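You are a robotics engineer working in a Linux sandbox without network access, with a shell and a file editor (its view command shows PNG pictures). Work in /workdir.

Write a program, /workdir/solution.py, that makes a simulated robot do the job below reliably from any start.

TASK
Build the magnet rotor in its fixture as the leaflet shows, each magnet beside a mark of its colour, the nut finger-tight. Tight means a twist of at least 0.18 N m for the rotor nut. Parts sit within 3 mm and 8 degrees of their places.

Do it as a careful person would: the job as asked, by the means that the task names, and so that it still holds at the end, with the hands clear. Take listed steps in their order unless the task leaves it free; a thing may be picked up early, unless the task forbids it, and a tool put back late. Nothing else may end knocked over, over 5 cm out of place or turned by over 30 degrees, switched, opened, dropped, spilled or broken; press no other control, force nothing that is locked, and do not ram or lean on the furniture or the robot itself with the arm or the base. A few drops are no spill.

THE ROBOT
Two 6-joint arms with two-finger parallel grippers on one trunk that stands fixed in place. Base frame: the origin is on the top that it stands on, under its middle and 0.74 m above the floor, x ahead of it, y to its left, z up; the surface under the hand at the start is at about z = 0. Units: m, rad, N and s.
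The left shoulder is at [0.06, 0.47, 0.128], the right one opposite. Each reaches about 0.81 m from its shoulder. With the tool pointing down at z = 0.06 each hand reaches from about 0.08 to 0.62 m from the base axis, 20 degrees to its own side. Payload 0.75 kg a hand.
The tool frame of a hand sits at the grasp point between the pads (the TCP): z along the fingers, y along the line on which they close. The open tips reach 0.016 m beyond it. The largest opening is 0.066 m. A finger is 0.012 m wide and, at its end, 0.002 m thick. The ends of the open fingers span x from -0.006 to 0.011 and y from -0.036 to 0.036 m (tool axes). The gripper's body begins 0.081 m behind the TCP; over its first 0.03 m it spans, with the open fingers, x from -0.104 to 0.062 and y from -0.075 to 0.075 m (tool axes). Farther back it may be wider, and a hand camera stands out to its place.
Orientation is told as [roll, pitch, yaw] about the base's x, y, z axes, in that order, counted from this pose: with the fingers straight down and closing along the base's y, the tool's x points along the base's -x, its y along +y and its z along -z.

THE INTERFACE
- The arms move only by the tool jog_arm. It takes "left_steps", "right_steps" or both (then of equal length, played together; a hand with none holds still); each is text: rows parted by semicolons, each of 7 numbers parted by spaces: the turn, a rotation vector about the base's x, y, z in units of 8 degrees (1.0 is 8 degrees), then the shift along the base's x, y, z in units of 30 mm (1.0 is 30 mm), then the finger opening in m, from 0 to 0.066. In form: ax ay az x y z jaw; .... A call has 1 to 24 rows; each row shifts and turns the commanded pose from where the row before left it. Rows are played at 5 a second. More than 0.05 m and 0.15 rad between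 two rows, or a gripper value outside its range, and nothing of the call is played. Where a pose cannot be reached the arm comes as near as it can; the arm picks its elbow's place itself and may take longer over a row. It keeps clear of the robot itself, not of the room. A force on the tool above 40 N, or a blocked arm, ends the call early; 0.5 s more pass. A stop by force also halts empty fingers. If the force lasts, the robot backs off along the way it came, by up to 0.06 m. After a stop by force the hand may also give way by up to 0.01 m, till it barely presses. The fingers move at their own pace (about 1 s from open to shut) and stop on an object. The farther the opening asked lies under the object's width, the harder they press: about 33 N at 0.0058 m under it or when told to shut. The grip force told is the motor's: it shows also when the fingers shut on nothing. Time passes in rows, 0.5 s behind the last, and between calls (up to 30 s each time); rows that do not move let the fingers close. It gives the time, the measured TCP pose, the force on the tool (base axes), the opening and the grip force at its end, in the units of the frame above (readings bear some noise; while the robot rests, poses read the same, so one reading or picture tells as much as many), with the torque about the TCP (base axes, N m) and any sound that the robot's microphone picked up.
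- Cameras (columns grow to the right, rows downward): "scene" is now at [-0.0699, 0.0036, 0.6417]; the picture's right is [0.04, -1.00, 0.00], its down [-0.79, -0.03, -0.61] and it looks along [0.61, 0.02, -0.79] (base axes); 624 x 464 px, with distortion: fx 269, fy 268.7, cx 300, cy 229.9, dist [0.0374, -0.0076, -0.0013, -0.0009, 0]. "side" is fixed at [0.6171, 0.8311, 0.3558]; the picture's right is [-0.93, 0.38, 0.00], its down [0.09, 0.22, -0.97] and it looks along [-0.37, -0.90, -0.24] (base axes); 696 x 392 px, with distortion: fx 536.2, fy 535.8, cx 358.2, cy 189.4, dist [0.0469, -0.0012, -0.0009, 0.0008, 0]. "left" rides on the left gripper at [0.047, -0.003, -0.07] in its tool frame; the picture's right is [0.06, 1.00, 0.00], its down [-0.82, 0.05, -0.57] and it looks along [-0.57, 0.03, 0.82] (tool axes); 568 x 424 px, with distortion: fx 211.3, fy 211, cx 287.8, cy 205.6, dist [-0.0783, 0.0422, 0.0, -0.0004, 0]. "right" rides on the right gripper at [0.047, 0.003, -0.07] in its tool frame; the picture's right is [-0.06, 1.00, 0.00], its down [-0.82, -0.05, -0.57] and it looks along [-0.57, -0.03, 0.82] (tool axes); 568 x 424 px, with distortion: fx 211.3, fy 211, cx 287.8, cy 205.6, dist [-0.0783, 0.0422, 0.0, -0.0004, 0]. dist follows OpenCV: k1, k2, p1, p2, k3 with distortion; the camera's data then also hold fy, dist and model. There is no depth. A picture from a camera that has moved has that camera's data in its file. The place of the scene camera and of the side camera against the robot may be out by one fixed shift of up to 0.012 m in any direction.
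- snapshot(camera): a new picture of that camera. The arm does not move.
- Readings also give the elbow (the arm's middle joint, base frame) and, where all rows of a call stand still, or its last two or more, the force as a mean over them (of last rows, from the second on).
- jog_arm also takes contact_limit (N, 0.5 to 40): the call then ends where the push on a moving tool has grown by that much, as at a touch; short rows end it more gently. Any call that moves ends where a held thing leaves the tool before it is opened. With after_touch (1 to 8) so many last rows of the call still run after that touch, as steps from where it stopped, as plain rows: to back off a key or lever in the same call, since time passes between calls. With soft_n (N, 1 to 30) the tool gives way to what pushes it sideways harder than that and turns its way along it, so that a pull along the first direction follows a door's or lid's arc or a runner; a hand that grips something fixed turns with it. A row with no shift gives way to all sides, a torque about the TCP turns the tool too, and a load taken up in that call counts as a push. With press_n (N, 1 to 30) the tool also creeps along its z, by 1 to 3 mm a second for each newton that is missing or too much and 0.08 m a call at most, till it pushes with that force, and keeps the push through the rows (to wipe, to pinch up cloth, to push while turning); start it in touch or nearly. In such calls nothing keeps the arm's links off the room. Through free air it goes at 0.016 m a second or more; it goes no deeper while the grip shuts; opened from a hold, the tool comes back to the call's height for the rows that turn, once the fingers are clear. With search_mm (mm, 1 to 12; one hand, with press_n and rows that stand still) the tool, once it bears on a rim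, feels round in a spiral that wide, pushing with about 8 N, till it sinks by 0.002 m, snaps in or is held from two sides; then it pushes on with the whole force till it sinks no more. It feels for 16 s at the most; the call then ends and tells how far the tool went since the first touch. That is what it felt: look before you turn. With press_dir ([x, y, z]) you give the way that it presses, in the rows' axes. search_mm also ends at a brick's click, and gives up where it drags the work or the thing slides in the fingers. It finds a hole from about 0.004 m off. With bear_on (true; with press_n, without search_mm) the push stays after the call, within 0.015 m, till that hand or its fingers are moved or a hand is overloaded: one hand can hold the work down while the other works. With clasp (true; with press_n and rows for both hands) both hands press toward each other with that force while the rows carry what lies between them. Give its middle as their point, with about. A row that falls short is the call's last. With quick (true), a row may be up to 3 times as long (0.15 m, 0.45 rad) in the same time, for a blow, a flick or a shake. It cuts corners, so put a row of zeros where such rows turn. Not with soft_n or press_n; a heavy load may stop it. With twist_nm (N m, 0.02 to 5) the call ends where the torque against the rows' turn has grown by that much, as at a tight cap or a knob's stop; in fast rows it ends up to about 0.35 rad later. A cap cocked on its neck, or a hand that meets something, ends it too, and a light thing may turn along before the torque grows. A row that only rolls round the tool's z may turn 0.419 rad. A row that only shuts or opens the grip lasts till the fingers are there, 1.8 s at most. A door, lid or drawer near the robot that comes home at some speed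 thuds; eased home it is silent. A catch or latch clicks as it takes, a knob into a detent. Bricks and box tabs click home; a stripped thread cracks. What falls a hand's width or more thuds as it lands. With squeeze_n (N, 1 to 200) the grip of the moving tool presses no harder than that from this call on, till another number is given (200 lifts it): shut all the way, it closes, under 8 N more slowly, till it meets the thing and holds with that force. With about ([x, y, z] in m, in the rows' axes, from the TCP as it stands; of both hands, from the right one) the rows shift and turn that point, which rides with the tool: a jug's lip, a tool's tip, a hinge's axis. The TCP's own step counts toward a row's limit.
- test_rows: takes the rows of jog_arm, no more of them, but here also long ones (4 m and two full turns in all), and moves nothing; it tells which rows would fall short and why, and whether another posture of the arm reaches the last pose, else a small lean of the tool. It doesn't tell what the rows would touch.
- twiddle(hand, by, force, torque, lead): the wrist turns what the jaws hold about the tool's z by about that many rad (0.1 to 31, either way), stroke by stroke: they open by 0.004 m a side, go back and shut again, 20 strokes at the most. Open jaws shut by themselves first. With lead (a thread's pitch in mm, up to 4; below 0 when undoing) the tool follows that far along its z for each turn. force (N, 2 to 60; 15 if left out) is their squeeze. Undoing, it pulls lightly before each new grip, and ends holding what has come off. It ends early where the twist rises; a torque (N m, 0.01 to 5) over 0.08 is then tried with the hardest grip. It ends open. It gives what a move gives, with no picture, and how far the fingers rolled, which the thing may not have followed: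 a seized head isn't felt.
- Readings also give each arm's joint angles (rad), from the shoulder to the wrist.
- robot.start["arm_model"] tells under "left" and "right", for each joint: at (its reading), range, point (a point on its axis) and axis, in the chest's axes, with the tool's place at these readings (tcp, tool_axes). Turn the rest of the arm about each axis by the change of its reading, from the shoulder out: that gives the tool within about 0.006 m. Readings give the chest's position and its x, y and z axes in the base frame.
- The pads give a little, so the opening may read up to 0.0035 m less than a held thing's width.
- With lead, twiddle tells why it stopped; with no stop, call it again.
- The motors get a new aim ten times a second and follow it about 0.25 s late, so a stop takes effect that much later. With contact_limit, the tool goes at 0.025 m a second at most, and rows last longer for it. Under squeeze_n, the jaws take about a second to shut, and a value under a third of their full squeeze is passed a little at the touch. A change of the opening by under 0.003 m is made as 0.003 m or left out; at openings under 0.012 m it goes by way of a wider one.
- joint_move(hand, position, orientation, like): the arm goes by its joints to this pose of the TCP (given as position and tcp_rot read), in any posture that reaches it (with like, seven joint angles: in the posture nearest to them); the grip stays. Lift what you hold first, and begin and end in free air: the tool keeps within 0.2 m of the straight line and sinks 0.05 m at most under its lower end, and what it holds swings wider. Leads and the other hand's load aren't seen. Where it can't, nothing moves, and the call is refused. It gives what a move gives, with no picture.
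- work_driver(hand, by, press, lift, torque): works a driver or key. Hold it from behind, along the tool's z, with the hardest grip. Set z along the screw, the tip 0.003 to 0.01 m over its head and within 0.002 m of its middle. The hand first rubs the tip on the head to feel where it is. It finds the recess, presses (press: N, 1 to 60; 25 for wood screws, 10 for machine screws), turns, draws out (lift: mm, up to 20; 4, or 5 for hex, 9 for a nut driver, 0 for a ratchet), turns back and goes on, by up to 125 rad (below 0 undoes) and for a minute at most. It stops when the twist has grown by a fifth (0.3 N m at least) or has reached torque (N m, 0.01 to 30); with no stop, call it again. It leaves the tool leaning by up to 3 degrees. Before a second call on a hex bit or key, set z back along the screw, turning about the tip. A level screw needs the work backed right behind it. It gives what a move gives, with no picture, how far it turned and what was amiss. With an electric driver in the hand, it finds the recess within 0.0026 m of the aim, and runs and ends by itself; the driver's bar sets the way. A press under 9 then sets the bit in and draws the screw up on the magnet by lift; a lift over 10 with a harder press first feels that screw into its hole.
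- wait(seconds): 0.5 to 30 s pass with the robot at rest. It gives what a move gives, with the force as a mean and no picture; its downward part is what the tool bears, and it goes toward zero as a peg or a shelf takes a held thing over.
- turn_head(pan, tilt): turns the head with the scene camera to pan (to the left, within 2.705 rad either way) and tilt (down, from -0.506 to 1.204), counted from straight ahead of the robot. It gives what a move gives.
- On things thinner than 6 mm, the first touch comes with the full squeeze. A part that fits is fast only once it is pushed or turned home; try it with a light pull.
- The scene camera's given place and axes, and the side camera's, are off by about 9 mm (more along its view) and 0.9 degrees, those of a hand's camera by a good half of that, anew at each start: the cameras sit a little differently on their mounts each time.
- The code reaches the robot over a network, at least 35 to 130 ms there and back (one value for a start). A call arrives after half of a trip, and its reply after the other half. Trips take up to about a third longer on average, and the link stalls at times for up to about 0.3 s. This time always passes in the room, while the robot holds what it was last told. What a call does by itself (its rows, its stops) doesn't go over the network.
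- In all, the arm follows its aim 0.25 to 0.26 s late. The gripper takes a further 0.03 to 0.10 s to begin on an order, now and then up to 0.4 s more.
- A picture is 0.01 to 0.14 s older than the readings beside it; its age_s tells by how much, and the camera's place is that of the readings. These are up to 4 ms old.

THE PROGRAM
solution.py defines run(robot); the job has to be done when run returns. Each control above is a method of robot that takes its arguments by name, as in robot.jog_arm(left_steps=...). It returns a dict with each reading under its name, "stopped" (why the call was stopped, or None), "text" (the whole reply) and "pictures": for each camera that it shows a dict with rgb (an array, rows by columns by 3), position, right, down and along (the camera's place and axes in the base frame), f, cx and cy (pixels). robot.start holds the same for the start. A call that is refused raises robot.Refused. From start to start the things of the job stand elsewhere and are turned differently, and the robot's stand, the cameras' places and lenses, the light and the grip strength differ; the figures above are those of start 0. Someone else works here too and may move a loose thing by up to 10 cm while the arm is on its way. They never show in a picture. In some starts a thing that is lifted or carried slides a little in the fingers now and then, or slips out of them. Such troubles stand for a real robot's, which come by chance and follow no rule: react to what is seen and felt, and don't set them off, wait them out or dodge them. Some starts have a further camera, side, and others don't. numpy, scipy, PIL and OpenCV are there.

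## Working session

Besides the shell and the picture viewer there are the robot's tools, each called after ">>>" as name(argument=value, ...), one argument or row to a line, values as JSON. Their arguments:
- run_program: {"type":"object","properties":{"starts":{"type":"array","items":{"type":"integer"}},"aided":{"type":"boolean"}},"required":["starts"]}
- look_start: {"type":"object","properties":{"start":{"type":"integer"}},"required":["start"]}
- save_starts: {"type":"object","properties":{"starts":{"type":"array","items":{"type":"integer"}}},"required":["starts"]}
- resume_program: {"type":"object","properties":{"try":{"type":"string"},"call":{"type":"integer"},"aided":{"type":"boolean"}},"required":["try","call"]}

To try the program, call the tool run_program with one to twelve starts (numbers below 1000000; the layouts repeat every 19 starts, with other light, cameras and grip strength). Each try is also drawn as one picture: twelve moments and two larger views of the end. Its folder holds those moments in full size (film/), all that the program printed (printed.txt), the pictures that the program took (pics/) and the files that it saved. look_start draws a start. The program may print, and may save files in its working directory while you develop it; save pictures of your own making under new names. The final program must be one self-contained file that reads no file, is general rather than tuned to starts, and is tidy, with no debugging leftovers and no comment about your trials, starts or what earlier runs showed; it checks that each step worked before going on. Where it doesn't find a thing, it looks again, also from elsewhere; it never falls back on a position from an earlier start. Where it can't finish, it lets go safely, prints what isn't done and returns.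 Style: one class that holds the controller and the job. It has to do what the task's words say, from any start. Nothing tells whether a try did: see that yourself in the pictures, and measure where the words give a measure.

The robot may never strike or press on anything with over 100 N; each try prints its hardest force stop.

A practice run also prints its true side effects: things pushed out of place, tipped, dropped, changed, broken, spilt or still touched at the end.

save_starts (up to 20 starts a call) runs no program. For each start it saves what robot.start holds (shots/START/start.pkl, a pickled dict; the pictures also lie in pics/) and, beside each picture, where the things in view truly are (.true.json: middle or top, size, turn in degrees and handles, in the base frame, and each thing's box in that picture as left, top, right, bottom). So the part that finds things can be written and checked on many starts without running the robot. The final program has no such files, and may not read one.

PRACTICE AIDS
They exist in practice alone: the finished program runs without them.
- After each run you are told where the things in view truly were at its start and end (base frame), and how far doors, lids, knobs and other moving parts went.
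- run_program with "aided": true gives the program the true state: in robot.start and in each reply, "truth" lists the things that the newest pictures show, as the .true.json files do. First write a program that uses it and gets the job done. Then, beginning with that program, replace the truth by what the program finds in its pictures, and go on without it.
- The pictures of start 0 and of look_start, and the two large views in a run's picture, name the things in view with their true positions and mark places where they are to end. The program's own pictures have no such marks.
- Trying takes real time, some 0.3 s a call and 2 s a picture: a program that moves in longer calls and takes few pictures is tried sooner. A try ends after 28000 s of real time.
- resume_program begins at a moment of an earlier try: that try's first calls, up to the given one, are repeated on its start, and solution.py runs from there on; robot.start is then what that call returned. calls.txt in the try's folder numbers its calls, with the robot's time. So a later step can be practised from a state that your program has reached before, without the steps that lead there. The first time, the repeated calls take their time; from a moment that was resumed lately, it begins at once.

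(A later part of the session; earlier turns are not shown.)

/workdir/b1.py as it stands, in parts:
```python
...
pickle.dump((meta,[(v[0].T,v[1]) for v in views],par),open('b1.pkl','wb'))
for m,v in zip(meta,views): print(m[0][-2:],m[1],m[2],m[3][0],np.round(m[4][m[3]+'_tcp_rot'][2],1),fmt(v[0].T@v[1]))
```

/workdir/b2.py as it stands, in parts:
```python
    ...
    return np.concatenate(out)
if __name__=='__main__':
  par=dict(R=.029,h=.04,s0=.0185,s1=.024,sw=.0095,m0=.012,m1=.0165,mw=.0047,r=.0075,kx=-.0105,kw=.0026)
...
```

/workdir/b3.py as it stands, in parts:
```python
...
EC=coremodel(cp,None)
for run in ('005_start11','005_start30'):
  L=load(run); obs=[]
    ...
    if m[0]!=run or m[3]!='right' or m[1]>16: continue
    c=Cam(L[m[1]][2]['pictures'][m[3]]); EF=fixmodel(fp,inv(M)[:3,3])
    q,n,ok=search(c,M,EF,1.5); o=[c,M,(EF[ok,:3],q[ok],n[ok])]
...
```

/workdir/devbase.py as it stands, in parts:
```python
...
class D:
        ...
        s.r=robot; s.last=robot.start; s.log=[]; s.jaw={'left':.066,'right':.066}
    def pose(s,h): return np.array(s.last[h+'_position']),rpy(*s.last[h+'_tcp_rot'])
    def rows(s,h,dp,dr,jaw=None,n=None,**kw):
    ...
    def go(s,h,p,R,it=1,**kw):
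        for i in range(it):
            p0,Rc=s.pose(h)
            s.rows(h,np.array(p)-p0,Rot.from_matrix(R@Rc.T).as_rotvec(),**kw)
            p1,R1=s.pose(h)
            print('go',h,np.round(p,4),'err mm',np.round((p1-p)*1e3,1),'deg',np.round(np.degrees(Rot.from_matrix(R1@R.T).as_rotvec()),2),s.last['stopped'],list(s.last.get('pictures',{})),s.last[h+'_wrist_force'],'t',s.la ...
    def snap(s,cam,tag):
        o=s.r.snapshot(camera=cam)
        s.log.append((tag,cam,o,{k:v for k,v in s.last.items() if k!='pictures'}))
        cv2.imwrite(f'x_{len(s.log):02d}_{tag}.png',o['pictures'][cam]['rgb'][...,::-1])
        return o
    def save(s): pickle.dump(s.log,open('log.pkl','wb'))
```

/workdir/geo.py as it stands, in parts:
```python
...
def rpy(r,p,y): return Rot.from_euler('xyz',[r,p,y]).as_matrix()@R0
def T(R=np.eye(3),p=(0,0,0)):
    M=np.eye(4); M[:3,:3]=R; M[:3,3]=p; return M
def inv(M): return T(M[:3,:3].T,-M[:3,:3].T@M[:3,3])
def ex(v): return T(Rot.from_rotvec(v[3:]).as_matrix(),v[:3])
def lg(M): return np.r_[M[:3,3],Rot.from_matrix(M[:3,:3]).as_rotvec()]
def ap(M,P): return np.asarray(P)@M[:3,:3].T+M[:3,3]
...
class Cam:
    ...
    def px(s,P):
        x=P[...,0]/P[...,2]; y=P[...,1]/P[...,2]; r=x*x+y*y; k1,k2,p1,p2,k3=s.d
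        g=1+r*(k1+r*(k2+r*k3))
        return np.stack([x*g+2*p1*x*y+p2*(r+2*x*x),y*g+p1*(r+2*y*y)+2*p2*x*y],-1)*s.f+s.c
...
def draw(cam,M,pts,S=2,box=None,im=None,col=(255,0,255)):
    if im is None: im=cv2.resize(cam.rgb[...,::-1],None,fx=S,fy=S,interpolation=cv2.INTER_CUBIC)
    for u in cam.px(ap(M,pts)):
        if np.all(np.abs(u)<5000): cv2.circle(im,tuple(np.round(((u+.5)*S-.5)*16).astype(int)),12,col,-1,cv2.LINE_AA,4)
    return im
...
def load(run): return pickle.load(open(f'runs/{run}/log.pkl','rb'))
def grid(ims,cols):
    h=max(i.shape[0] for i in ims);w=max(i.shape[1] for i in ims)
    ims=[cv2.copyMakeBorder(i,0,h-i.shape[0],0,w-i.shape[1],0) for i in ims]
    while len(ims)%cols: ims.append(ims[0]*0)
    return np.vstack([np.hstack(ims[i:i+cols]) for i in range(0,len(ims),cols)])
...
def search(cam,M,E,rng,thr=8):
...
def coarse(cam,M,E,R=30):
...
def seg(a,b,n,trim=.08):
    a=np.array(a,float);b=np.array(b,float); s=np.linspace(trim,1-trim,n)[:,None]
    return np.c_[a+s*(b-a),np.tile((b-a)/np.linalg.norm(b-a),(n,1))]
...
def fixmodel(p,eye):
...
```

View /workdir/v/a.png

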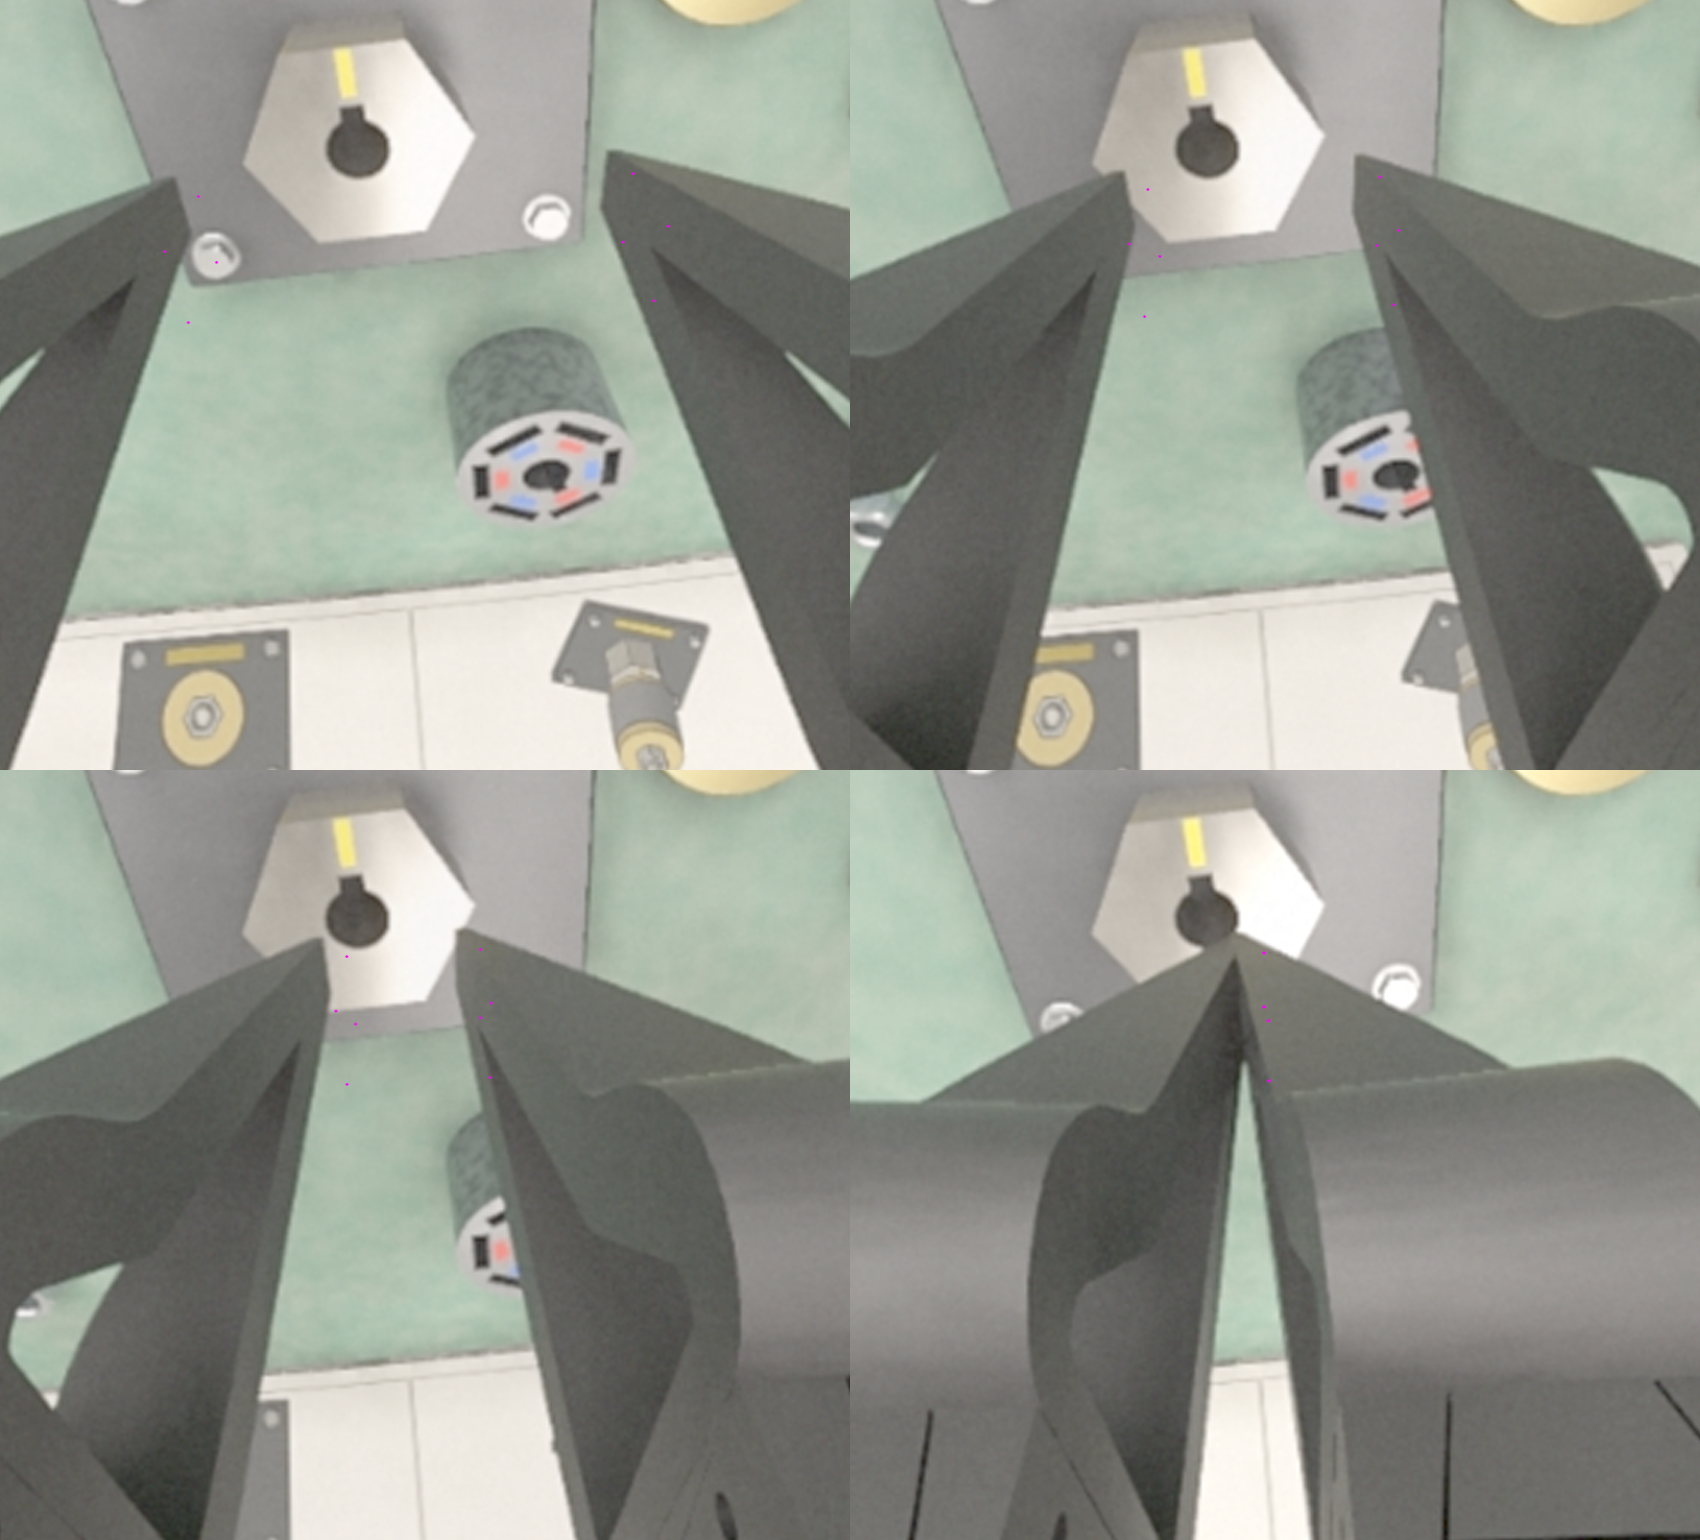

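```bash
cd /workdir; cat > b4.py <<'E'
from geo import *
def fing(p,w):
    out=[]
    for s in (-1,1):
        A=np.array([p['xa'],s*(w/2+p['ya']),p['za']]); B=np.array([p['xb'],s*(w/2+p['ya']),p['zb']])
        out+=[seg(A,B,8,.2),seg(B,[p['xb2'],s*(w/2+p['yb2']),-.02],14,.06),seg([p['xa'],s*(w/2+p['yc1']),p['za']],[p['xc2'],s*(w/2+p['yc2']),-.005],14,.08)]
    return np.concatenate(out)
if __name__=='__main__':
  par=dict(xa=.006,xb=-.0048,ya=0.,za=.016,zb=.016,xb2=-.007,yb2=.001,yc1=.0015,xc2=.0085,yc2=.012)
  V=[]
  for s in range(19):
    d=pickle.load(open(f'shots/{s}/start.pkl','rb'))
    for h in('left','right'): V.append((s,h,d,d['pictures'][h]))
  for s,r in ((11,'005_start11'),(30,'005_start30')):
    L=load(r)
    for i in (28,29,30,31,32): V.append((100+s,'right',L[i][3],L[i][2]['pictures']['right']))
  views=[];ws=[];nom=[]
  for s,h,rd,p in V:
    c=Cam(p); c.img=255*(c.img/255)**.5; Tt=T(rpy(*rd[h+'_tcp_rot']),rd[h+'_position']); w=rd[h+'_width']
    M0=inv(c.T)@Tt; E=fing(par,w); best=None
    M=coarse(c,M0,E,22); M=T(M0[:3,:3],M[:3,3])
    for rng in (6,4,3,2):
        q,n,ok=search(c,M,E,rng,4)
        r=least_squares(lambda v:((c.px(ap(M@T(p=v),E[ok,:3]))-q[ok])*n[ok]).sum(1),np.zeros(3),loss='cauchy',f_scale=rng/4,x_scale=.001); M=M@T(p=r.x)
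    views.append([c,M]); ws.append(w); nom.append(M0)
  from scipy.optimize._numdiff import approx_derivative
  keys=list(par); ids=sorted(set((v[0],v[1]) for v in V)); gi=[ids.index((v[0],v[1])) for v in V]
  x=np.zeros(len(keys)+6*len(ids))
  for j,g in enumerate(gi): x[len(keys)+6*g:][:3]=lg(inv(nom[j])@views[j][1])[:3]
  def un(x): return {k:par[k]+x[i] for i,k in enumerate(keys)},[ nom[j]@inv(T(p=-inv(nom[j])[:3,3]))@ex(x[len(keys)+6*g:][:6])@T(p=-inv(nom[j])[:3,3]) for j,g in enumerate(gi)]
  for rng in (4,3,2,1.5):
    p,Ms=un(x); obs=[search(v[0],M,fing(p,w),rng,4) for v,M,w in zip(views,Ms,ws)]
    def f(x):
        p,Ms=un(x)
        return np.concatenate([((v[0].px(ap(M,fing(p,w)[ok,:3]))-q[ok])*n[ok]).sum(1) for v,M,w,(q,n,ok) in zip(views,Ms,ws,obs)])
    pr=np.r_[np.full(len(keys),.3/.003),np.tile([.3/.003]*3+[.3/.006]*3,len(ids))]
    for it in range(2):
        r=f(x); J=approx_derivative(f,x,method='2-point',abs_step=1e-6); w=1/(1+(r/(rng/5))**2)
        x-=np.linalg.solve(J.T@(J*w[:,None])+np.diag(pr**2),J.T@(w*r)+pr**2*x)
    print(np.median(abs(r)),{k:round(v*1e3,2) for k,v in un(x)[0].items()})
  X=x[len(keys):].reshape(-1,6); np.set_printoptions(suppress=True,linewidth=200)
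  print((X[:,:3]*1e3).mean(0).round(2),(X[:,:3]*1e3).std(0).round(2),np.degrees(X[:,3:]).mean(0).round(2),np.degrees(X[:,3:]).std(0).round(2))
  print((X[:,:3]*1e3).T.round(1)); print(np.degrees(X[:,3:]).T.round(1))
  p,Ms=un(x); cv2.imwrite('v/a.png',grid([draw(views[j][0],Ms[j],fing(p,ws[j])[:,:3],S=2)[250:650,250:900] for j in (0,5,14,22,40,42)],3))
E
time python3 b4.py
```

```text
0.2777712224689207 {'xa': np.float64(8.76), 'xb': np.float64(-2.09), 'ya': np.float64(0.04), 'za': np.float64(19.25), 'zb': np.float64(19.42), 'xb2': np.float64(-7.55), 'yb2': np.float64(1.94), 'yc1': np.float64(0.42), 'xc2': np.float64(12.19), 'yc2': np.float64(13.91)}
0.21418446758464316 {'xa': np.float64(8.68), 'xb': np.float64(-1.94), 'ya': np.float64(0.06), 'za': np.float64(15.7), 'zb': np.float64(15.83), 'xb2': np.float64(-9.53), 'yb2': np.float64(2.38), 'yc1': np.float64(0.59), 'xc2': np.float64(12.26), 'yc2': np.float64(11.26)}
0.15534689205380167 {'xa': np.float64(8.6), 'xb': np.float64(-1.68), 'ya': np.float64(0.05), 'za': np.float64(14.84), 'zb': np.float64(14.93), 'xb2': np.float64(-11.06), 'yb2': np.float64(2.71), 'yc1': np.float64(1.03), 'xc2': np.float64(12.27), 'yc2': np.float64(10.57)}
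0.12165822433521874 {'xa': np.float64(8.53), 'xb': np.float64(-1.49), 'ya': np.float64(0.04), 'za': np.float64(15.0), 'zb': np.float64(15.11), 'xb2': np.float64(-12.18), 'yb2': np.float64(2.98), 'yc1': np.float64(1.51), 'xc2': np.float64(12.48), 'yc2': np.float64(10.4)}
[0.11 0.39 0.09] [3.61 3.98 4.11] [0.16 0.   0.04] [0.44 0.27 0.59]
[[  2.3  -2.4   3.   -0.8   5.9  -1.4   7.2   2.   -1.1  -2.6   8.6  -0.4  -1.    2.8   0.9  -1.3   7.2   6.4   2.3  -3.4  -1.5  -4.9  -2.3   0.2  -2.1  -5.9  -3.2   1.7  -2.2  -0.4  -0.3  -0.3
   -1.8  -1.8  -3.1  -7.2  -1.4   0.   -0.3   6.8]
 [ -1.2   4.4   5.    3.9   1.7  -2.9   2.    4.4  -2.5   0.6   2.1  -2.    3.4  -2.9  -1.2  -0.4   3.    4.6   0.9  -0.8  -2.5   3.5  -4.6  -4.3  -7.1   1.7   6.4   3.3  -2.   -1.3  -8.5   6.5
    5.3  -7.1   6.2  -5.9   1.5   0.2  -3.2   5.2]
 [  1.6   3.5  -1.2   1.9 -11.    2.3  -6.2   3.1   4.7   3.3  -1.3  -5.8  -3.1  -5.   -0.5   3.1   8.   -0.3  -2.1   5.    1.2   2.7  -3.9   3.1   1.7   0.7   4.7  -5.6  -4.1   2.1   7.3  -7.3
    2.9   2.8   1.3  -1.4  -4.5  -2.3   3.2  -1.2]]
[[ 0.4  0.3  0.7  0.3  0.7 -0.3 -0.   1.1 -0.2 -0.4  0.1  0.1 -0.2  1.5  0.3 -0.3  0.3  0.   0.3 -0.3  0.   0.4 -0.  -0.1  0.8  0.   0.7  0.6  0.5 -0.1 -0.1 -0.3  0.6 -0.1  0.3 -0.5 -0.4  0.   0.4
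  -0.5]
 [ 0.1  0.3  0.1  0.1 -0.1  0.1  0.2 -0.4 -0.  -0.3 -0.3  0.3  0.2 -0.2  0.1  0.1 -0.6 -0.5  0.3 -0.  -0.1 -0.1 -0.  -0.1 -0.1  0.   0.1 -0.4  0.2  0.6  0.3 -0.6 -0.4  0.1  0.4  0.2  0.   0.3  0.2
   0.1]
 [ 0.8 -0.1 -0.1 -0.4  0.5  0.   0.2  0.1 -0.8 -0.2  0.1 -0.5  1.1  0.1  0.4 -0.5  0.  -0.   0.2  0.6  0.4 -0.3 -1.3 -0.5  1.1  0.5  0.3  0.3 -1.  -0.1  0.1  0.4 -0.4 -1.   0.1 -0.5  1.8  0.1 -0.3
   0.1]]
real	0m19.475s
user	0m19.778s
sys	0m0.555s
```

View /workdir/v/a.png

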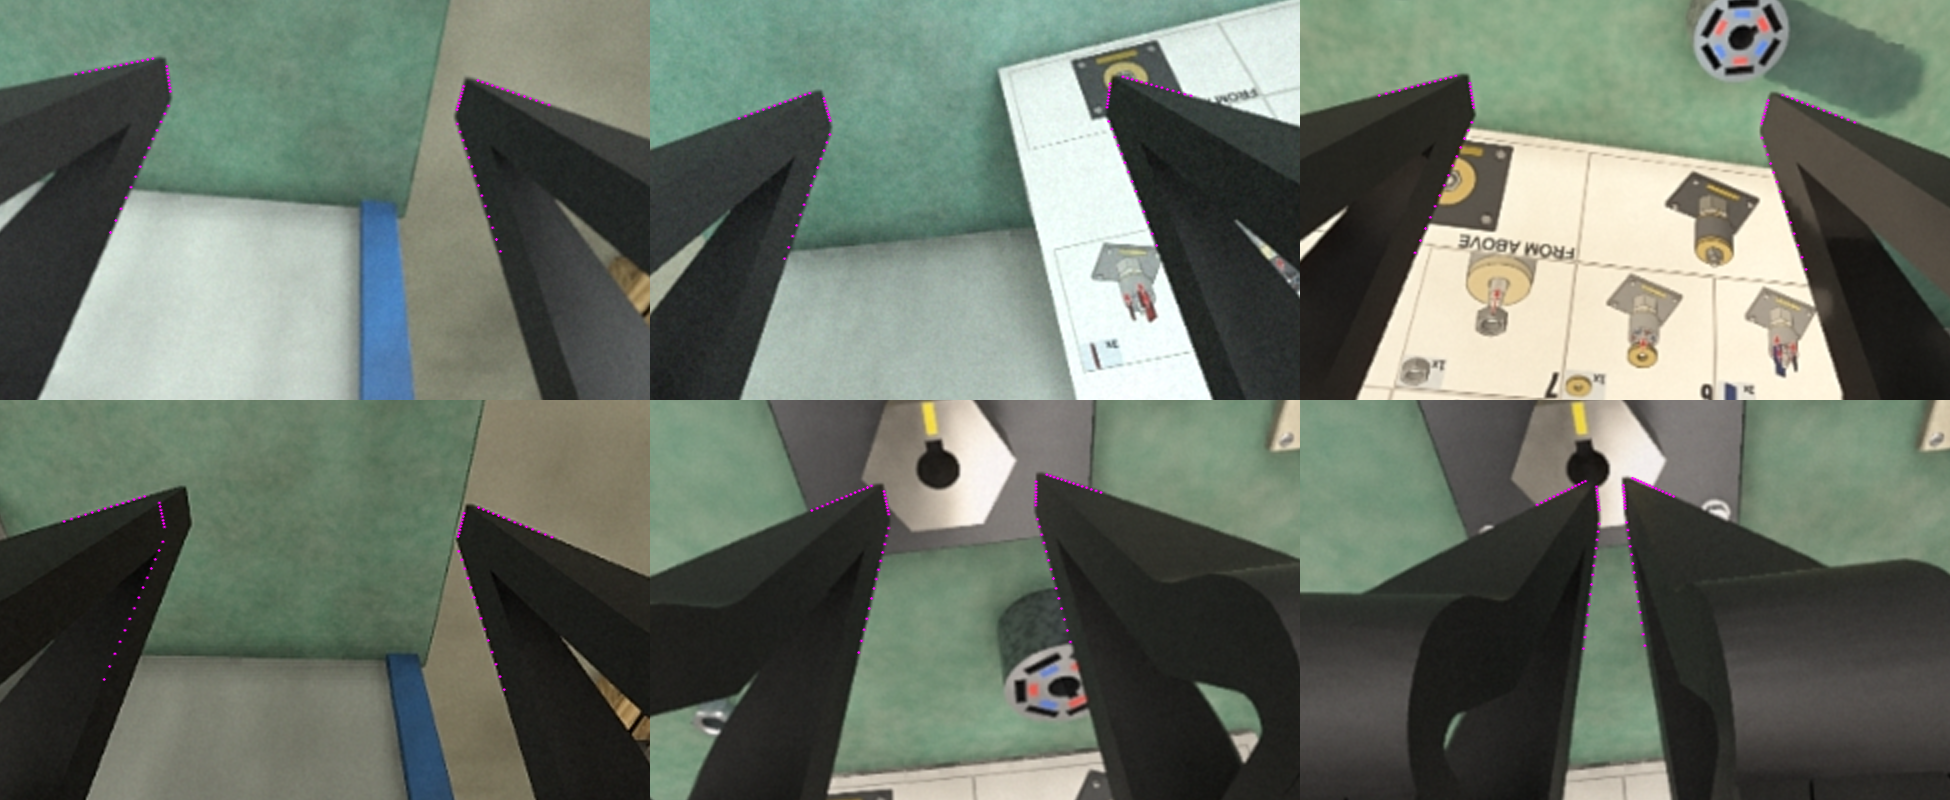

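```bash
cd /workdir
cat >> geo.py <<'E'
def fk(am,q):
    M=np.eye(4); S=[]
    for j in (0,1,3,4,5,6):
        a=np.array(am['axis'][j]); a/=np.linalg.norm(a); p=np.array(am['point'][j])+[0,0,.128]
        S.append((M[:3,:3]@a,ap(M,p)))
        R=Rot.from_rotvec(a*(q[len(S)-1]-am['at'][j])).as_matrix(); M=M@T(R,p-R@p)
    M=M@T(Rot.from_matrix(np.array(am['tool_axes']).T).as_matrix(),np.array(am['tcp'])+[0,0,.128])
    return M,np.array([np.r_[np.cross(a,M[:3,3]-p),a] for a,p in S]).T
def ik(am,G,q):
    q=np.array(q,float)
    for i in range(30):
        M,J=fk(am,q); e=np.r_[G[:3,3]-M[:3,3],Rot.from_matrix(G[:3,:3]@M[:3,:3].T).as_rotvec()]
        if abs(e).max()<1e-6: break
        q+=np.linalg.solve(J.T@J+1e-6*np.eye(6),J.T@e)
    return q
E
python3 - <<'E'
from geo import *
np.set_printoptions(suppress=True,linewidth=200)
meta,ps,fp=pickle.load(open('b1.pkl','rb'))
for run in ('005_start11','005_start30'):
  st=pickle.load(open(f'runs/{run}/start.pkl','rb'))
  for h in ('right','left'):
    am=st['arm_model'][h]; D=[]
    for m,(Tc,M) in zip(meta,ps):
        if m[0]!=run or m[3]!=h or m[2]!='fix': continue
        rd=m[4]; Tt=T(rpy(*rd[h+'_tcp_rot']),rd[h+'_position']); qj=np.array(rd[h+'_joint angles'])[[0,1,3,4,5,6]]
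        if not D: X=inv(Tt)@Tc; X=T(X[:3,:3],[.0475,.0026 if h=='right' else -.0026,-.0708])
        Tt=Tc@inv(X); q=ik(am,Tt,qj); D.append((q,T(p=(.26,-.05,0))@inv(M),qj,Tt))
    print(run,h,'ik-read mrad',np.round(np.mean([d[0]-d[2] for d in D],0)*1e3,1),np.round(np.std([d[0]-d[2] for d in D],0)*1e3,1))
    def f(x):
        out=[x[:6]*[30,30,30,10,10,30],x[6:9]*100,x[9:12]*50]
        for i,(q,Tc,_,_) in enumerate(D):
            b=x[12+2*i:][:2]
            E=lg(inv(Tc)@fk(am,q+x[:6]+np.r_[0,0,0,b,0])[0]@X@ex(x[6:12])); out+=[E*[1e3,1e3,1e3,400,400,400],b*10]
        return np.concatenate(out)
    r=least_squares(f,np.zeros(12+2*len(D))); x=r.x
    print('offs deg',np.degrees(x[:6]).round(2),'cam',(x[6:9]*1e3).round(1),np.degrees(x[9:12]).round(2))
    for i,d in enumerate(D):
        b=x[12+2*i:][:2]; Tt=fk(am,d[0]+x[:6]+np.r_[0,0,0,b,0])[0]; S=fk(am,d[0])[1]
        a5=S[3:,4]; u=np.cross(a5,[0,0,1])
        print('  q6 %5.2f'%d[0][5],'b',np.degrees(b).round(2),'tilt(side,radial)',np.degrees([Tt[:3,2]@a5,Tt[:3,2]@u]).round(1),'res',r.fun[12+8*i:][:6].round(1))
E
```

```text
005_start11 right ik-read mrad [-0.2  0.1 -0.3  0.2 -0.1 -0. ] [0.8 1.  1.4 0.6 0.9 0.9]
offs deg [ 1.19 -1.74  1.17  0.04 -2.41  2.55] cam [ 1.6 -1.3  3.2] [0.62 0.06 1.14]
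  q6  1.15 b [ 0.19 -0.58] tilt(side,radial) [0.3 3.8] res [ 1.8 -1.   0.3 -0.1 -0.5 -0.3]
  q6  1.15 b [-0.02 -0.4 ] tilt(side,radial) [0.1 8.7] res [ 0.4  0.4 -0.1  0.2  0.1 -0.4]
  q6  0.48 b [ 0.36 -0.37] tilt(side,radial) [0.5 5.7] res [ 1.   0.6 -0.3  0.  -0.3 -0.2]
  q6 -0.32 b [ 0.15 -0.9 ] tilt(side,radial) [0.3 5. ] res [-0.2  4.7  2.6  1.8 -1.   0.9]
  q6 -0.97 b [-0.15  0.45] tilt(side,radial) [0.  4.9] res [-0.1 -1.4 -0.4 -0.9  1.3 -1.1]
  q6 -1.64 b [0.01 0.26] tilt(side,radial) [ 0.1 -0.9] res [ 0.  -0.5  0.5 -0.   0.2 -0.3]
  q6 -0.90 b [-0.07  0.69] tilt(side,radial) [0.  2.1] res [ 0.2 -2.  -2.2 -1.  -0.1  0. ]
  q6 -0.28 b [0.56 0.  ] tilt(side,radial) [ 0.6 -0.2] res [ 1.9  0.2 -1.2 -0.3 -1.3  0.3]
  q6  0.45 b [-0.51  0.67] tilt(side,radial) [-0.4  5.5] res [-6.6 -1.1 -0.5  0.   2.9  0.6]
  q6  1.14 b [ 0.08 -0.62] tilt(side,radial) [0.1 0.7] res [ 1.6  0.2  0.1 -0.1 -0.8  0.1]
  q6  1.82 b [-0.1  -0.44] tilt(side,radial) [-0.1 -0.3] res [-0.3 -0.4 -0.1 -0.2 -0.2  0.6]
  q6  2.60 b [-0.25 -0.02] tilt(side,radial) [-0.2  3.1] res [-0.4  1.   0.6  0.4  0.1  0.1]
  q6  3.05 b [-0.01 -0.  ] tilt(side,radial) [0.  0.7] res [-1.1  0.8  0.4  0.3  0.3  0.1]
  q6  2.56 b [-0.27 -0.13] tilt(side,radial) [-0.1  6.5] res [-0.2 -0.1  0.4  0.2  0.2 -0.5]
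  q6  1.79 b [-0.18 -0.46] tilt(side,radial) [-0.   6.9] res [ 0.3 -0.7  0.1 -0.   0.1 -0.4]
  q6  1.15 b [ 0.23 -0.56] tilt(side,radial) [0.3 2.3] res [ 1.7 -0.7 -0.2 -0.4 -1.   0.4]
005_start11 left ik-read mrad [ -0.4  10.1 -16.8   1.2   6.8   0.6] [ 0.4  9.6 18.6  1.5  9.2  1.5]
offs deg [ 0.05  0.22  0.47 -0.44  0.46 -1.23] cam [ 0.9  1.7 -9.7] [0.03 0.46 0.85]
  q6  1.22 b [0.14 0.05] tilt(side,radial) [ 0.3 -1.4] res [ 1.9 -0.8 -0.1 -0.1 -0.2 -0.7]
  q6  1.23 b [ 0.11 -0.08] tilt(side,radial) [ 0.4 -6.1] res [ 0.8 -0.7  0.3 -0.2 -0.4  0.3]
  q6  0.53 b [0.12 0.24] tilt(side,radial) [ 0.3 -2.1] res [ 1.1  0.7  0.7  0.3 -0.2 -0.4]
  q6 -0.19 b [0.76 0.02] tilt(side,radial) [-0.3 -1.3] res [-3.2  1.5 -0.4  0.2  0.9  0.5]
  q6 -0.90 b [-0.38  0.83] tilt(side,radial) [ 0.8 -3.5] res [ 0.7 -1.5  0.1 -0.4  0.3 -1. ]
  q6 -0.18 b [0.09 0.61] tilt(side,radial) [ 0.3 -4.1] res [ 0.3  0.3  0.4  0.2 -0.1  0.2]
  q6  1.21 b [-0.05 -0.15] tilt(side,radial) [ 0.5 -5.3] res [-0.4  0.5  0.4  0.4  0.3 -0.4]
  q6  1.94 b [-0.27 -0.63] tilt(side,radial) [ 0.8 -6.3] res [-0.4 -0.7 -1.4 -0.5  0.2 -0. ]
  q6  2.63 b [-0.97 -0.42] tilt(side,radial) [ 1.4 -1.1] res [-0.8  0.8  0.   0.1 -0.8  1.4]
005_start30 right ik-read mrad [-0.5  0.7 -0.4  0.1  0.6  0.7] [1.  1.1 1.8 0.7 1.  0.9]
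offs deg [ 1.21 -1.75  0.96 -0.03 -2.24  2.28] cam [-5.7  0.5 11.8] [ 0.45 -1.13  0.29]
  q6  1.15 b [-0.07 -0.88] tilt(side,radial) [-0.  4.] res [ 2.6  0.3  0.7  0.1 -1.4  0.4]
  q6  1.15 b [-0.14 -0.6 ] tilt(side,radial) [-0.   8.9] res [ 0.9  0.4 -0.2  0.2  0.1 -0.6]
  q6  0.48 b [ 0.39 -0.67] tilt(side,radial) [0.4 6.1] res [ 1.7  1.2 -0.1  0.2 -0.7 -0.2]
  q6 -0.32 b [ 0.17 -0.05] tilt(side,radial) [0.3 4. ] res [-0.8 -0.4 -0.2 -0.2  1.2 -0.6]
  q6 -0.97 b [0.28 0.64] tilt(side,radial) [0.4 4.6] res [ 0.7 -1.5 -0.6 -0.5 -0.3 -0.1]
  q6 -1.64 b [0.48 0.45] tilt(side,radial) [ 0.5 -0.9] res [-0.5  0.1  0.5  0.1  0.2  0. ]
  q6 -0.90 b [ 0.77 -0.16] tilt(side,radial) [0.8 3.2] res [-1.6  2.3  0.8  0.9 -0.   0.8]
  q6 -0.28 b [0.23 0.25] tilt(side,radial) [ 0.2 -0.4] res [-1.3 -2.6 -1.  -0.9  0.6  0. ]
  q6  0.44 b [-0.26  0.31] tilt(side,radial) [-0.2  5.5] res [-4.9 -1.1 -0.1 -0.   2.3  0.4]
  q6  1.14 b [ 0.04 -0.78] tilt(side,radial) [-0.  1.] res [ 1.8 -0.3 -0.6 -0.4 -1.1  0.5]
  q6  1.82 b [-0.42 -0.46] tilt(side,radial) [-0.5 -0.4] res [-0.1 -0.1 -0.3 -0.2 -0.4  0.7]
  q6  2.60 b [-0.37  0.37] tilt(side,radial) [-0.4  2.5] res [-1.1  1.6  0.3  0.5  0.6 -0.5]
  q6  3.05 b [-0.34  0.73] tilt(side,radial) [-0.4  0.1] res [ 0.3  2.8  1.4  1.   0.2 -0.6]
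  q6  2.55 b [-0.46  0.04] tilt(side,radial) [-0.3  6.9] res [-0.4 -0.6 -0.  -0.1  0.1 -0.1]
  q6  1.79 b [-0.41 -0.56] tilt(side,radial) [-0.3  7.1] res [ 0.7 -1.5 -0.5 -0.3  0.  -0.5]
  q6  1.16 b [ 0.09 -0.86] tilt(side,radial) [0.1 2.6] res [ 2.  -0.5 -0.2 -0.4 -1.2  0.3]
005_start30 left ik-read mrad [-1.5  3.  -2.5  0.9 -0.3 -2.2] [0.8 2.5 4.7 0.7 2.9 0.7]
offs deg [ 0.16 -0.01  0.8  -0.77  0.37 -1.  ] cam [ 1.9  5.3 -2. ] [0.66 0.12 0.5 ]
  q6  1.22 b [-0.02  0.42] tilt(side,radial) [ 0.8 -1.8] res [ 2.2 -0.4 -0.3 -0.3 -0.7 -0.1]
  q6  1.23 b [0.02 0.31] tilt(side,radial) [ 0.8 -5.8] res [ 1.1 -0.3  0.1 -0.3 -0.6  0.4]
  q6  0.52 b [-0.08  0.21] tilt(side,radial) [ 0.8 -2.7] res [ 0.4  0.3  0.5  0.3  0.  -0.5]
  q6 -0.19 b [ 0.25 -0.06] tilt(side,radial) [ 0.5 -1.6] res [-2.7  0.3 -0.1  0.   0.3  0.9]
  q6 -0.91 b [-0.42  0.04] tilt(side,radial) [ 1.1 -2.5] res [ 0.8 -0.9  0.4  0.  -0.3  0.2]
  q6 -0.18 b [-0.16  0.16] tilt(side,radial) [ 0.9 -3.6] res [-0.4  0.8  0.4  0.3  0.1  0.1]
  q6  1.21 b [-0.12  0.16] tilt(side,radial) [ 0.9 -5.5] res [-0.6  1.3  0.   0.5  0.4 -0.5]
  q6  1.93 b [-0.09 -0.02] tilt(side,radial) [ 0.9 -6.8] res [ 0.5  0.4 -0.5 -0.2 -0.5  0.4]
  q6  2.63 b [-0.15 -0.85] tilt(side,radial) [ 0.9 -0.5] res [-1.4 -1.6 -0.6 -0.4  1.3 -1. ]
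```

```bash
cd /workdir; python3 - <<'E'
from geo import *
meta,ps,fp=pickle.load(open('b1.pkl','rb')); L=load('005_start11'); ims=[]
for m,(Tc,M) in zip(meta,ps):
    if m[0]=='005_start11' and m[1] in (2,8,4):
        c=Cam(L[m[1]][2]['pictures'][m[3]]); E=fixmodel(fp,inv(M)[:3,3]); u=c.px(ap(M,E[:,:3])); lo=np.maximum(u.min(0)-8,0).astype(int)*4; hi=(u.max(0)+8).astype(int)*4
        ims.append(draw(c,M,E[:,:3],S=4)[lo[1]:hi[1],lo[0]:hi[0]]); print(inv(M)[:3,3])
cv2.imwrite('v/a.png',grid(ims,3))
E
```

```text
[-0.06423686 -0.01653433  0.16580267]
[ 7.04287600e-06 -5.17562207e-02  1.76533843e-01]
[-0.05097261 -0.03294594  0.18842311]
```

View /workdir/v/a.png

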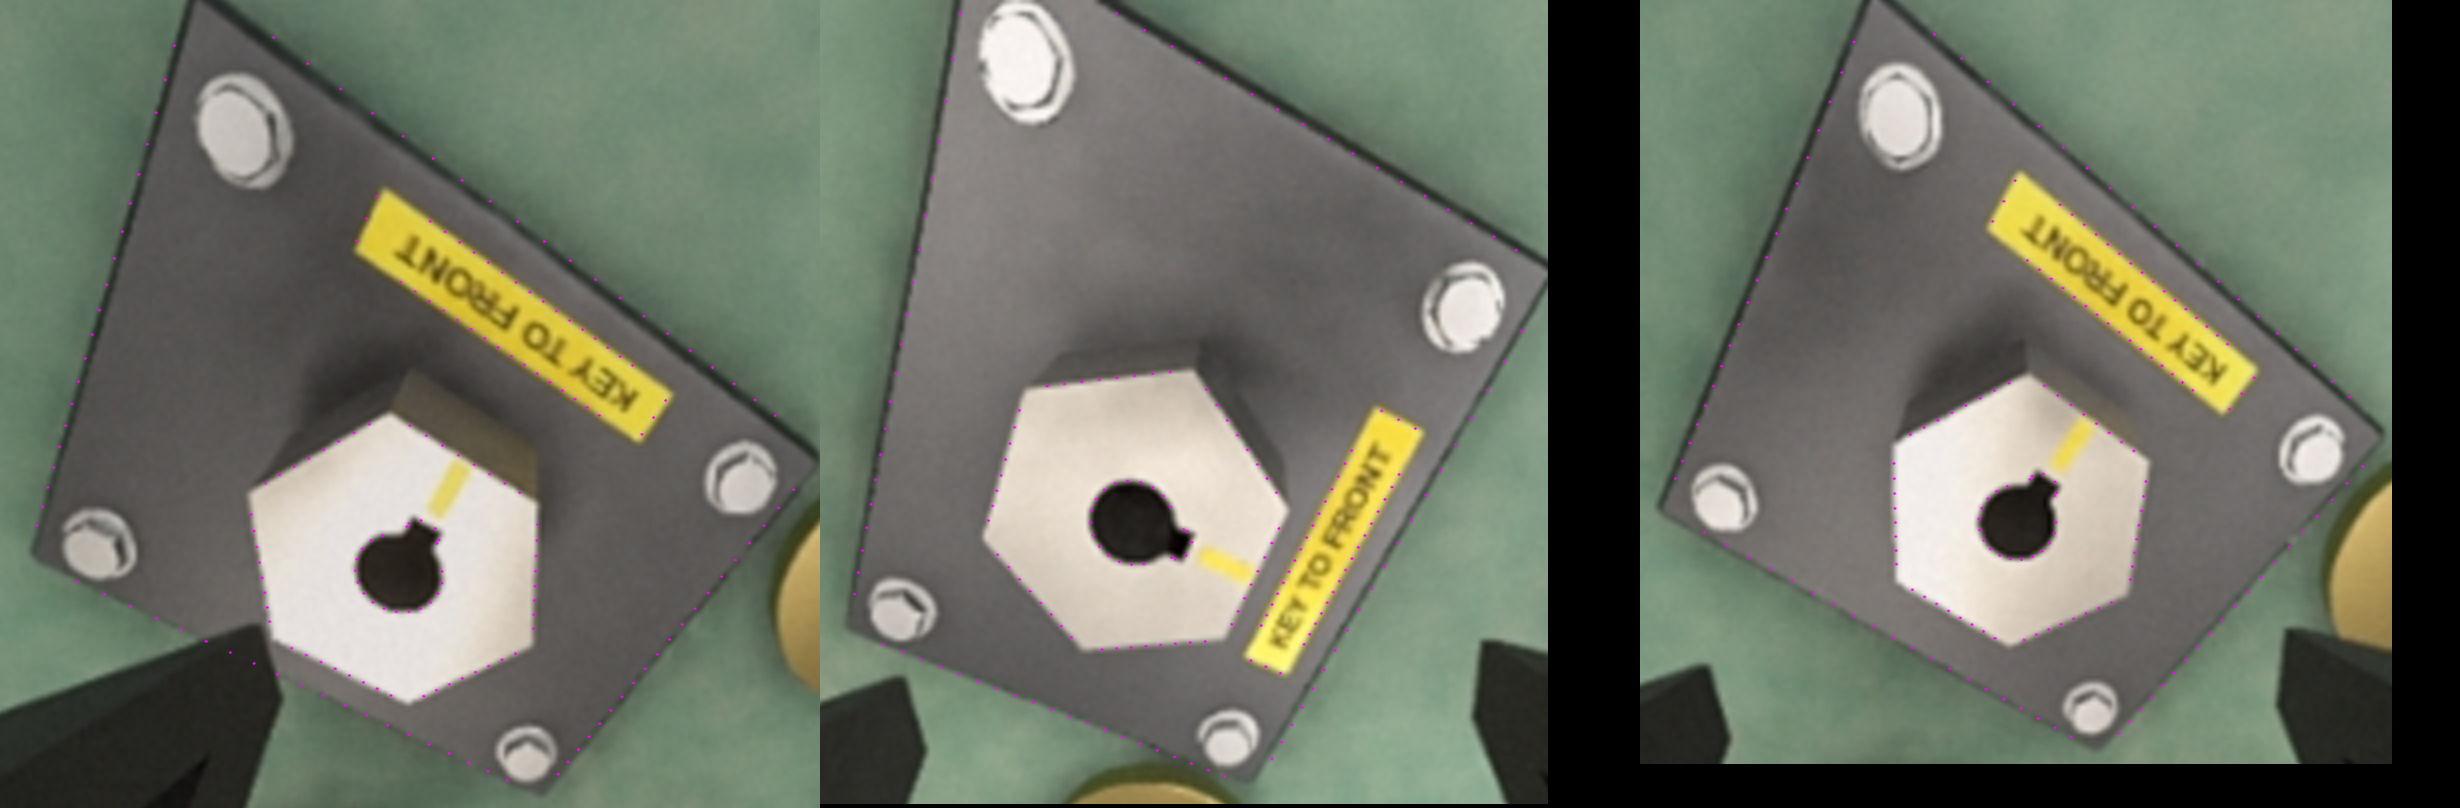

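```bash
cd /workdir; cat devbase.py > solution.py; cat >> solution.py <<'E'
def run(robot):
    d=D(robot)
    pickle.dump(robot.start,open('start.pkl','wb'))
    T={t['name']:np.array(t['centre'])*[1,1,0] for t in robot.start['truth']}
    # start 7: shaft (.25,.407) yaw 19
    d.go('right',[.25,-.40,.25],rpy(0,0,0),it=1)
    h='left'; c=T['collared shaft']
    d.go(h,c+[0,0,.2],rpy(0,0,0),it=2); d.snap(h,'shaft')
    d.go(h,c+[0,0,.15],rpy(0,0,0),it=2); d.snap(h,'shaft')
    d.go(h,c+[0,0,.10],rpy(0,0,0),it=2); d.snap(h,'shaft')
    for yaw in (-.9,0,.9,1.9,2.6):
        d.go(h,c+[0,0,.085],rpy(0,0,yaw),it=2); d.snap(h,'shaft')
    d.go(h,c+[0,0,.085],rpy(0,0,0),it=1)
    d.go(h,c+[0,0,.2],rpy(0,0,0),it=1)
    for yaw in (.3,1.9):
        u=np.array([np.cos(yaw),np.sin(yaw),0])
        d.go(h,c-u*.06+[0,0,.2],rpy(0,0,yaw),it=1)
        d.go(h,c-u*.06+[0,0,.06],rpy(0,-.7,yaw),it=2); d.snap(h,'side')
        d.go(h,c-u*.06+[0,0,.2],rpy(0,0,yaw),it=1)
    d.go(h,[.25,.3,.2],rpy(0,0,0),it=1)
    h='right'
    for n,z in (('balance ring',.04),('rotor nut',.035)):
        c=T[n]
        d.go(h,c+[-.005,.015,.15],rpy(0,0,0),it=1); d.snap(h,n[-3:])
        for yaw in (0,1.2):
            d.go(h,c+[-.005,.015,z+.01],rpy(0,0,yaw),it=2); d.snap(h,n[-3:])
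        d.go(h,c+[0,0,.15],rpy(0,0,0),it=1)
    d.go('right',[.25,-.10,.2],rpy(0,0,0),it=1)
    d.go('left',[.25,.15,.25],rpy(0,-.9,-1.57),it=1); d.snap('left','grip')
    d.go('right',[.25,-.10,.2],rpy(0,0,1.57),it=1); d.snap('left','grip')
    d.save()
E
```

```text
(no output)
```

>>> run_program(
  starts=[7],
  aided=true,
)

```text
start 7: the program ran to its end; ended at 78 s after 61 calls; force stops 0; side effects: none; picture: runs/006_start7/film.png
truly, at the start (base frame, m): collared shaft middle [0.25, 0.407, 0.06], turned 19.0 degrees; rotor core middle [0.36, 0.188, 0.02], turned -138.0 degrees; red magnet middle [0.149, -0.116, 0.026], turned -90.0 degrees; blue magnet middle [0.201, -0.116, 0.026], turned -90.0 degrees; red magnet middle [0.149, -0.16, 0.026], turned -90.0 degrees; blue magnet middle [0.201, -0.16, 0.026], turned -90.0 degrees; red magnet middle [0.149, -0.204, 0.026], turned -90.0 degrees; blue magnet middle [0.201, -0.204, 0.026], turned -90.0 degrees; balance ring middle [0.336, -0.066, 0.005], turned 119.0 degrees; rotor nut middle [0.266, -0.226, 0.006], turned 118.0 degrees; leaflet middle [0.565, 0.099, 0.133], turned -93.0 degrees
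truly, at the end (base frame, m): collared shaft middle [0.25, 0.407, 0.06], turned 19.0 degrees; rotor core middle [0.36, 0.188, 0.02], turned -138.0 degrees; red magnet middle [0.149, -0.116, 0.026], turned -90.0 degrees; blue magnet middle [0.201, -0.116, 0.026], turned -90.0 degrees; red magnet middle [0.149, -0.16, 0.026], turned -90.0 degrees; blue magnet middle [0.201, -0.16, 0.026], turned -90.0 degrees; red magnet middle [0.149, -0.204, 0.026], turned -90.0 degrees; blue magnet middle [0.201, -0.204, 0.026], turned -90.0 degrees; balance ring middle [0.336, -0.066, 0.005], turned 119.0 degrees; rotor nut middle [0.266, -0.226, 0.006], turned 118.0 degrees; leaflet middle [0.565, 0.099, 0.133], turned -93.0 degrees
eg [-2.23  6.45  0.49] None [] [-0.5, -0.8, 4.2] t 34.0
go left [0.1927 0.3893 0.06  ] err mm [-0.7  1.7 26.9] deg [-2.1   6.37  0.45] None [] [-0.4, 0.6, 4.3] t 34.8
go left [0.1927 0.3893 0.2   ] err mm [-1.4  1.6 -5.6] deg [ 0.31 -0.03 -0.4 ] None [] [-3.5, 2.1, -4.5] t 36.5
go left [0.2694 0.3502 0.2   ] err mm [-2.4 -0.2  0.7] deg [ 0.8   0.15 -0.29] None [] [-5.4, 2.7, -2.7] t 39.7
go left [0.2694 0.3502 0.06  ] err mm [0.7 0.1 1.3] deg [-0.32 -0.3   0.31] None [] [-4.9, 5.4, -0.4] t 41.5
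go left [0.2694 0.3502 0.06  ] err mm [ 0.8 -0.4  0. ] deg [-0.07 -0.16  0.  ] None [] [-5.2, 5.9, -0.6] t 42.3
go left [0.2694 0.3502 0.2   ] err mm [-0.1  1.5 -5.4] deg [ 1.12  0.8  -0.05] None [] [-0.1, 0.3, -4.1] t 44.2
go left [0.25 0.3  0.2 ] err mm [ 0.9 -0.5  3.7] deg [-0.3   2.    0.52] None [] [-4.7, 3.9, -4.6] t 47.8
go right [ 0.331 -0.051  0.15 ] err mm [-0.5 -3.2 -4.3] deg [-0.29 -0.11 -0.  ] None [] [-7.1, -12.2, -3.5] t 51.1
go right [ 0.331 -0.051  0.05 ] err mm [0.8 0.1 4.4] deg [ 0.  -0.4  0. ] None [] [1.3, 1.5, 3.9] t 52.6
go right [ 0.331 -0.051  0.05 ] err mm [0.2 0.7 0.2] deg [-0.   -0.11 -0.11] None [] [0.8, 1.6, 4.1] t 53.4
go right [ 0.331 -0.051  0.05 ] err mm [-2.2 -1.6 -3.8] deg [-0.54  1.13 -0.06] None [] [-5.7, -8.3, -0.9] t 56.1
go right [ 0.331 -0.051  0.05 ] err mm [-0.4 -1.4 -2.7] deg [-0.56  0.77  0.23] None [] [-2.6, -3.4, -0.6] t 56.9
go right [ 0.336 -0.066  0.15 ] err mm [  0.5   3.3 -10.4] deg [-2.81 -0.29  0.28] None [] [0.5, 0.6, -5.3] t 59.6
go right [ 0.261 -0.211  0.15 ] err mm [ 1.6  1.9 13.5] deg [ 0.86 -0.57 -0.11] None [] [5.4, 7.3, 1.5] t 61.4
go right [ 0.261 -0.211  0.045] err mm [ 0.1 -1.4  6.6] deg [ 1.09 -0.8  -0.16] None [] [0.3, 0.1, 3.2] t 62.9
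go right [ 0.261 -0.211  0.045] err mm [-2.4 -2.8 -3.9] deg [-0.4   0.29 -0.17] None [] [-4.5, -4.9, 0.0] t 63.7
go right [ 0.261 -0.211  0.045] err mm [-1.6  0.6 -0.3] deg [-0.13  1.09  0.11] None [] [-4.9, -6.6, -0.1] t 66.4
go right [ 0.261 -0.211  0.045] err mm [ 2.3  1.  -0.1] deg [0.   0.   0.17] None [] [4.0, 4.5, -0.2] t 67.2
go right [ 0.266 -0.226  0.15 ] err mm [-1.6  0.5 -6. ] deg [-1.49  0.28  0.29] None [] [-0.5, 1.2, -6.2] t 69.9
go right [ 0.25 -0.1   0.2 ] err mm [ 2.  -1.9  3.7] deg [ 0.23 -0.92 -0.28] None [] [-3.8, -8.6, -4.4] t 71.5
go left [0.25 0.15 0.25] err mm [-0.3  2.3 -4.3] deg [ 0.68  0.68 -0.5 ] None [] [-4.8, 3.7, -3.5] t 74.9
go right [ 0.25 -0.1   0.2 ] err mm [-0.6 -0.4  0.7] deg [-0.63  1.43 -0.07] None [] [-2.3, -4.1, -1.6] t 78.2
```

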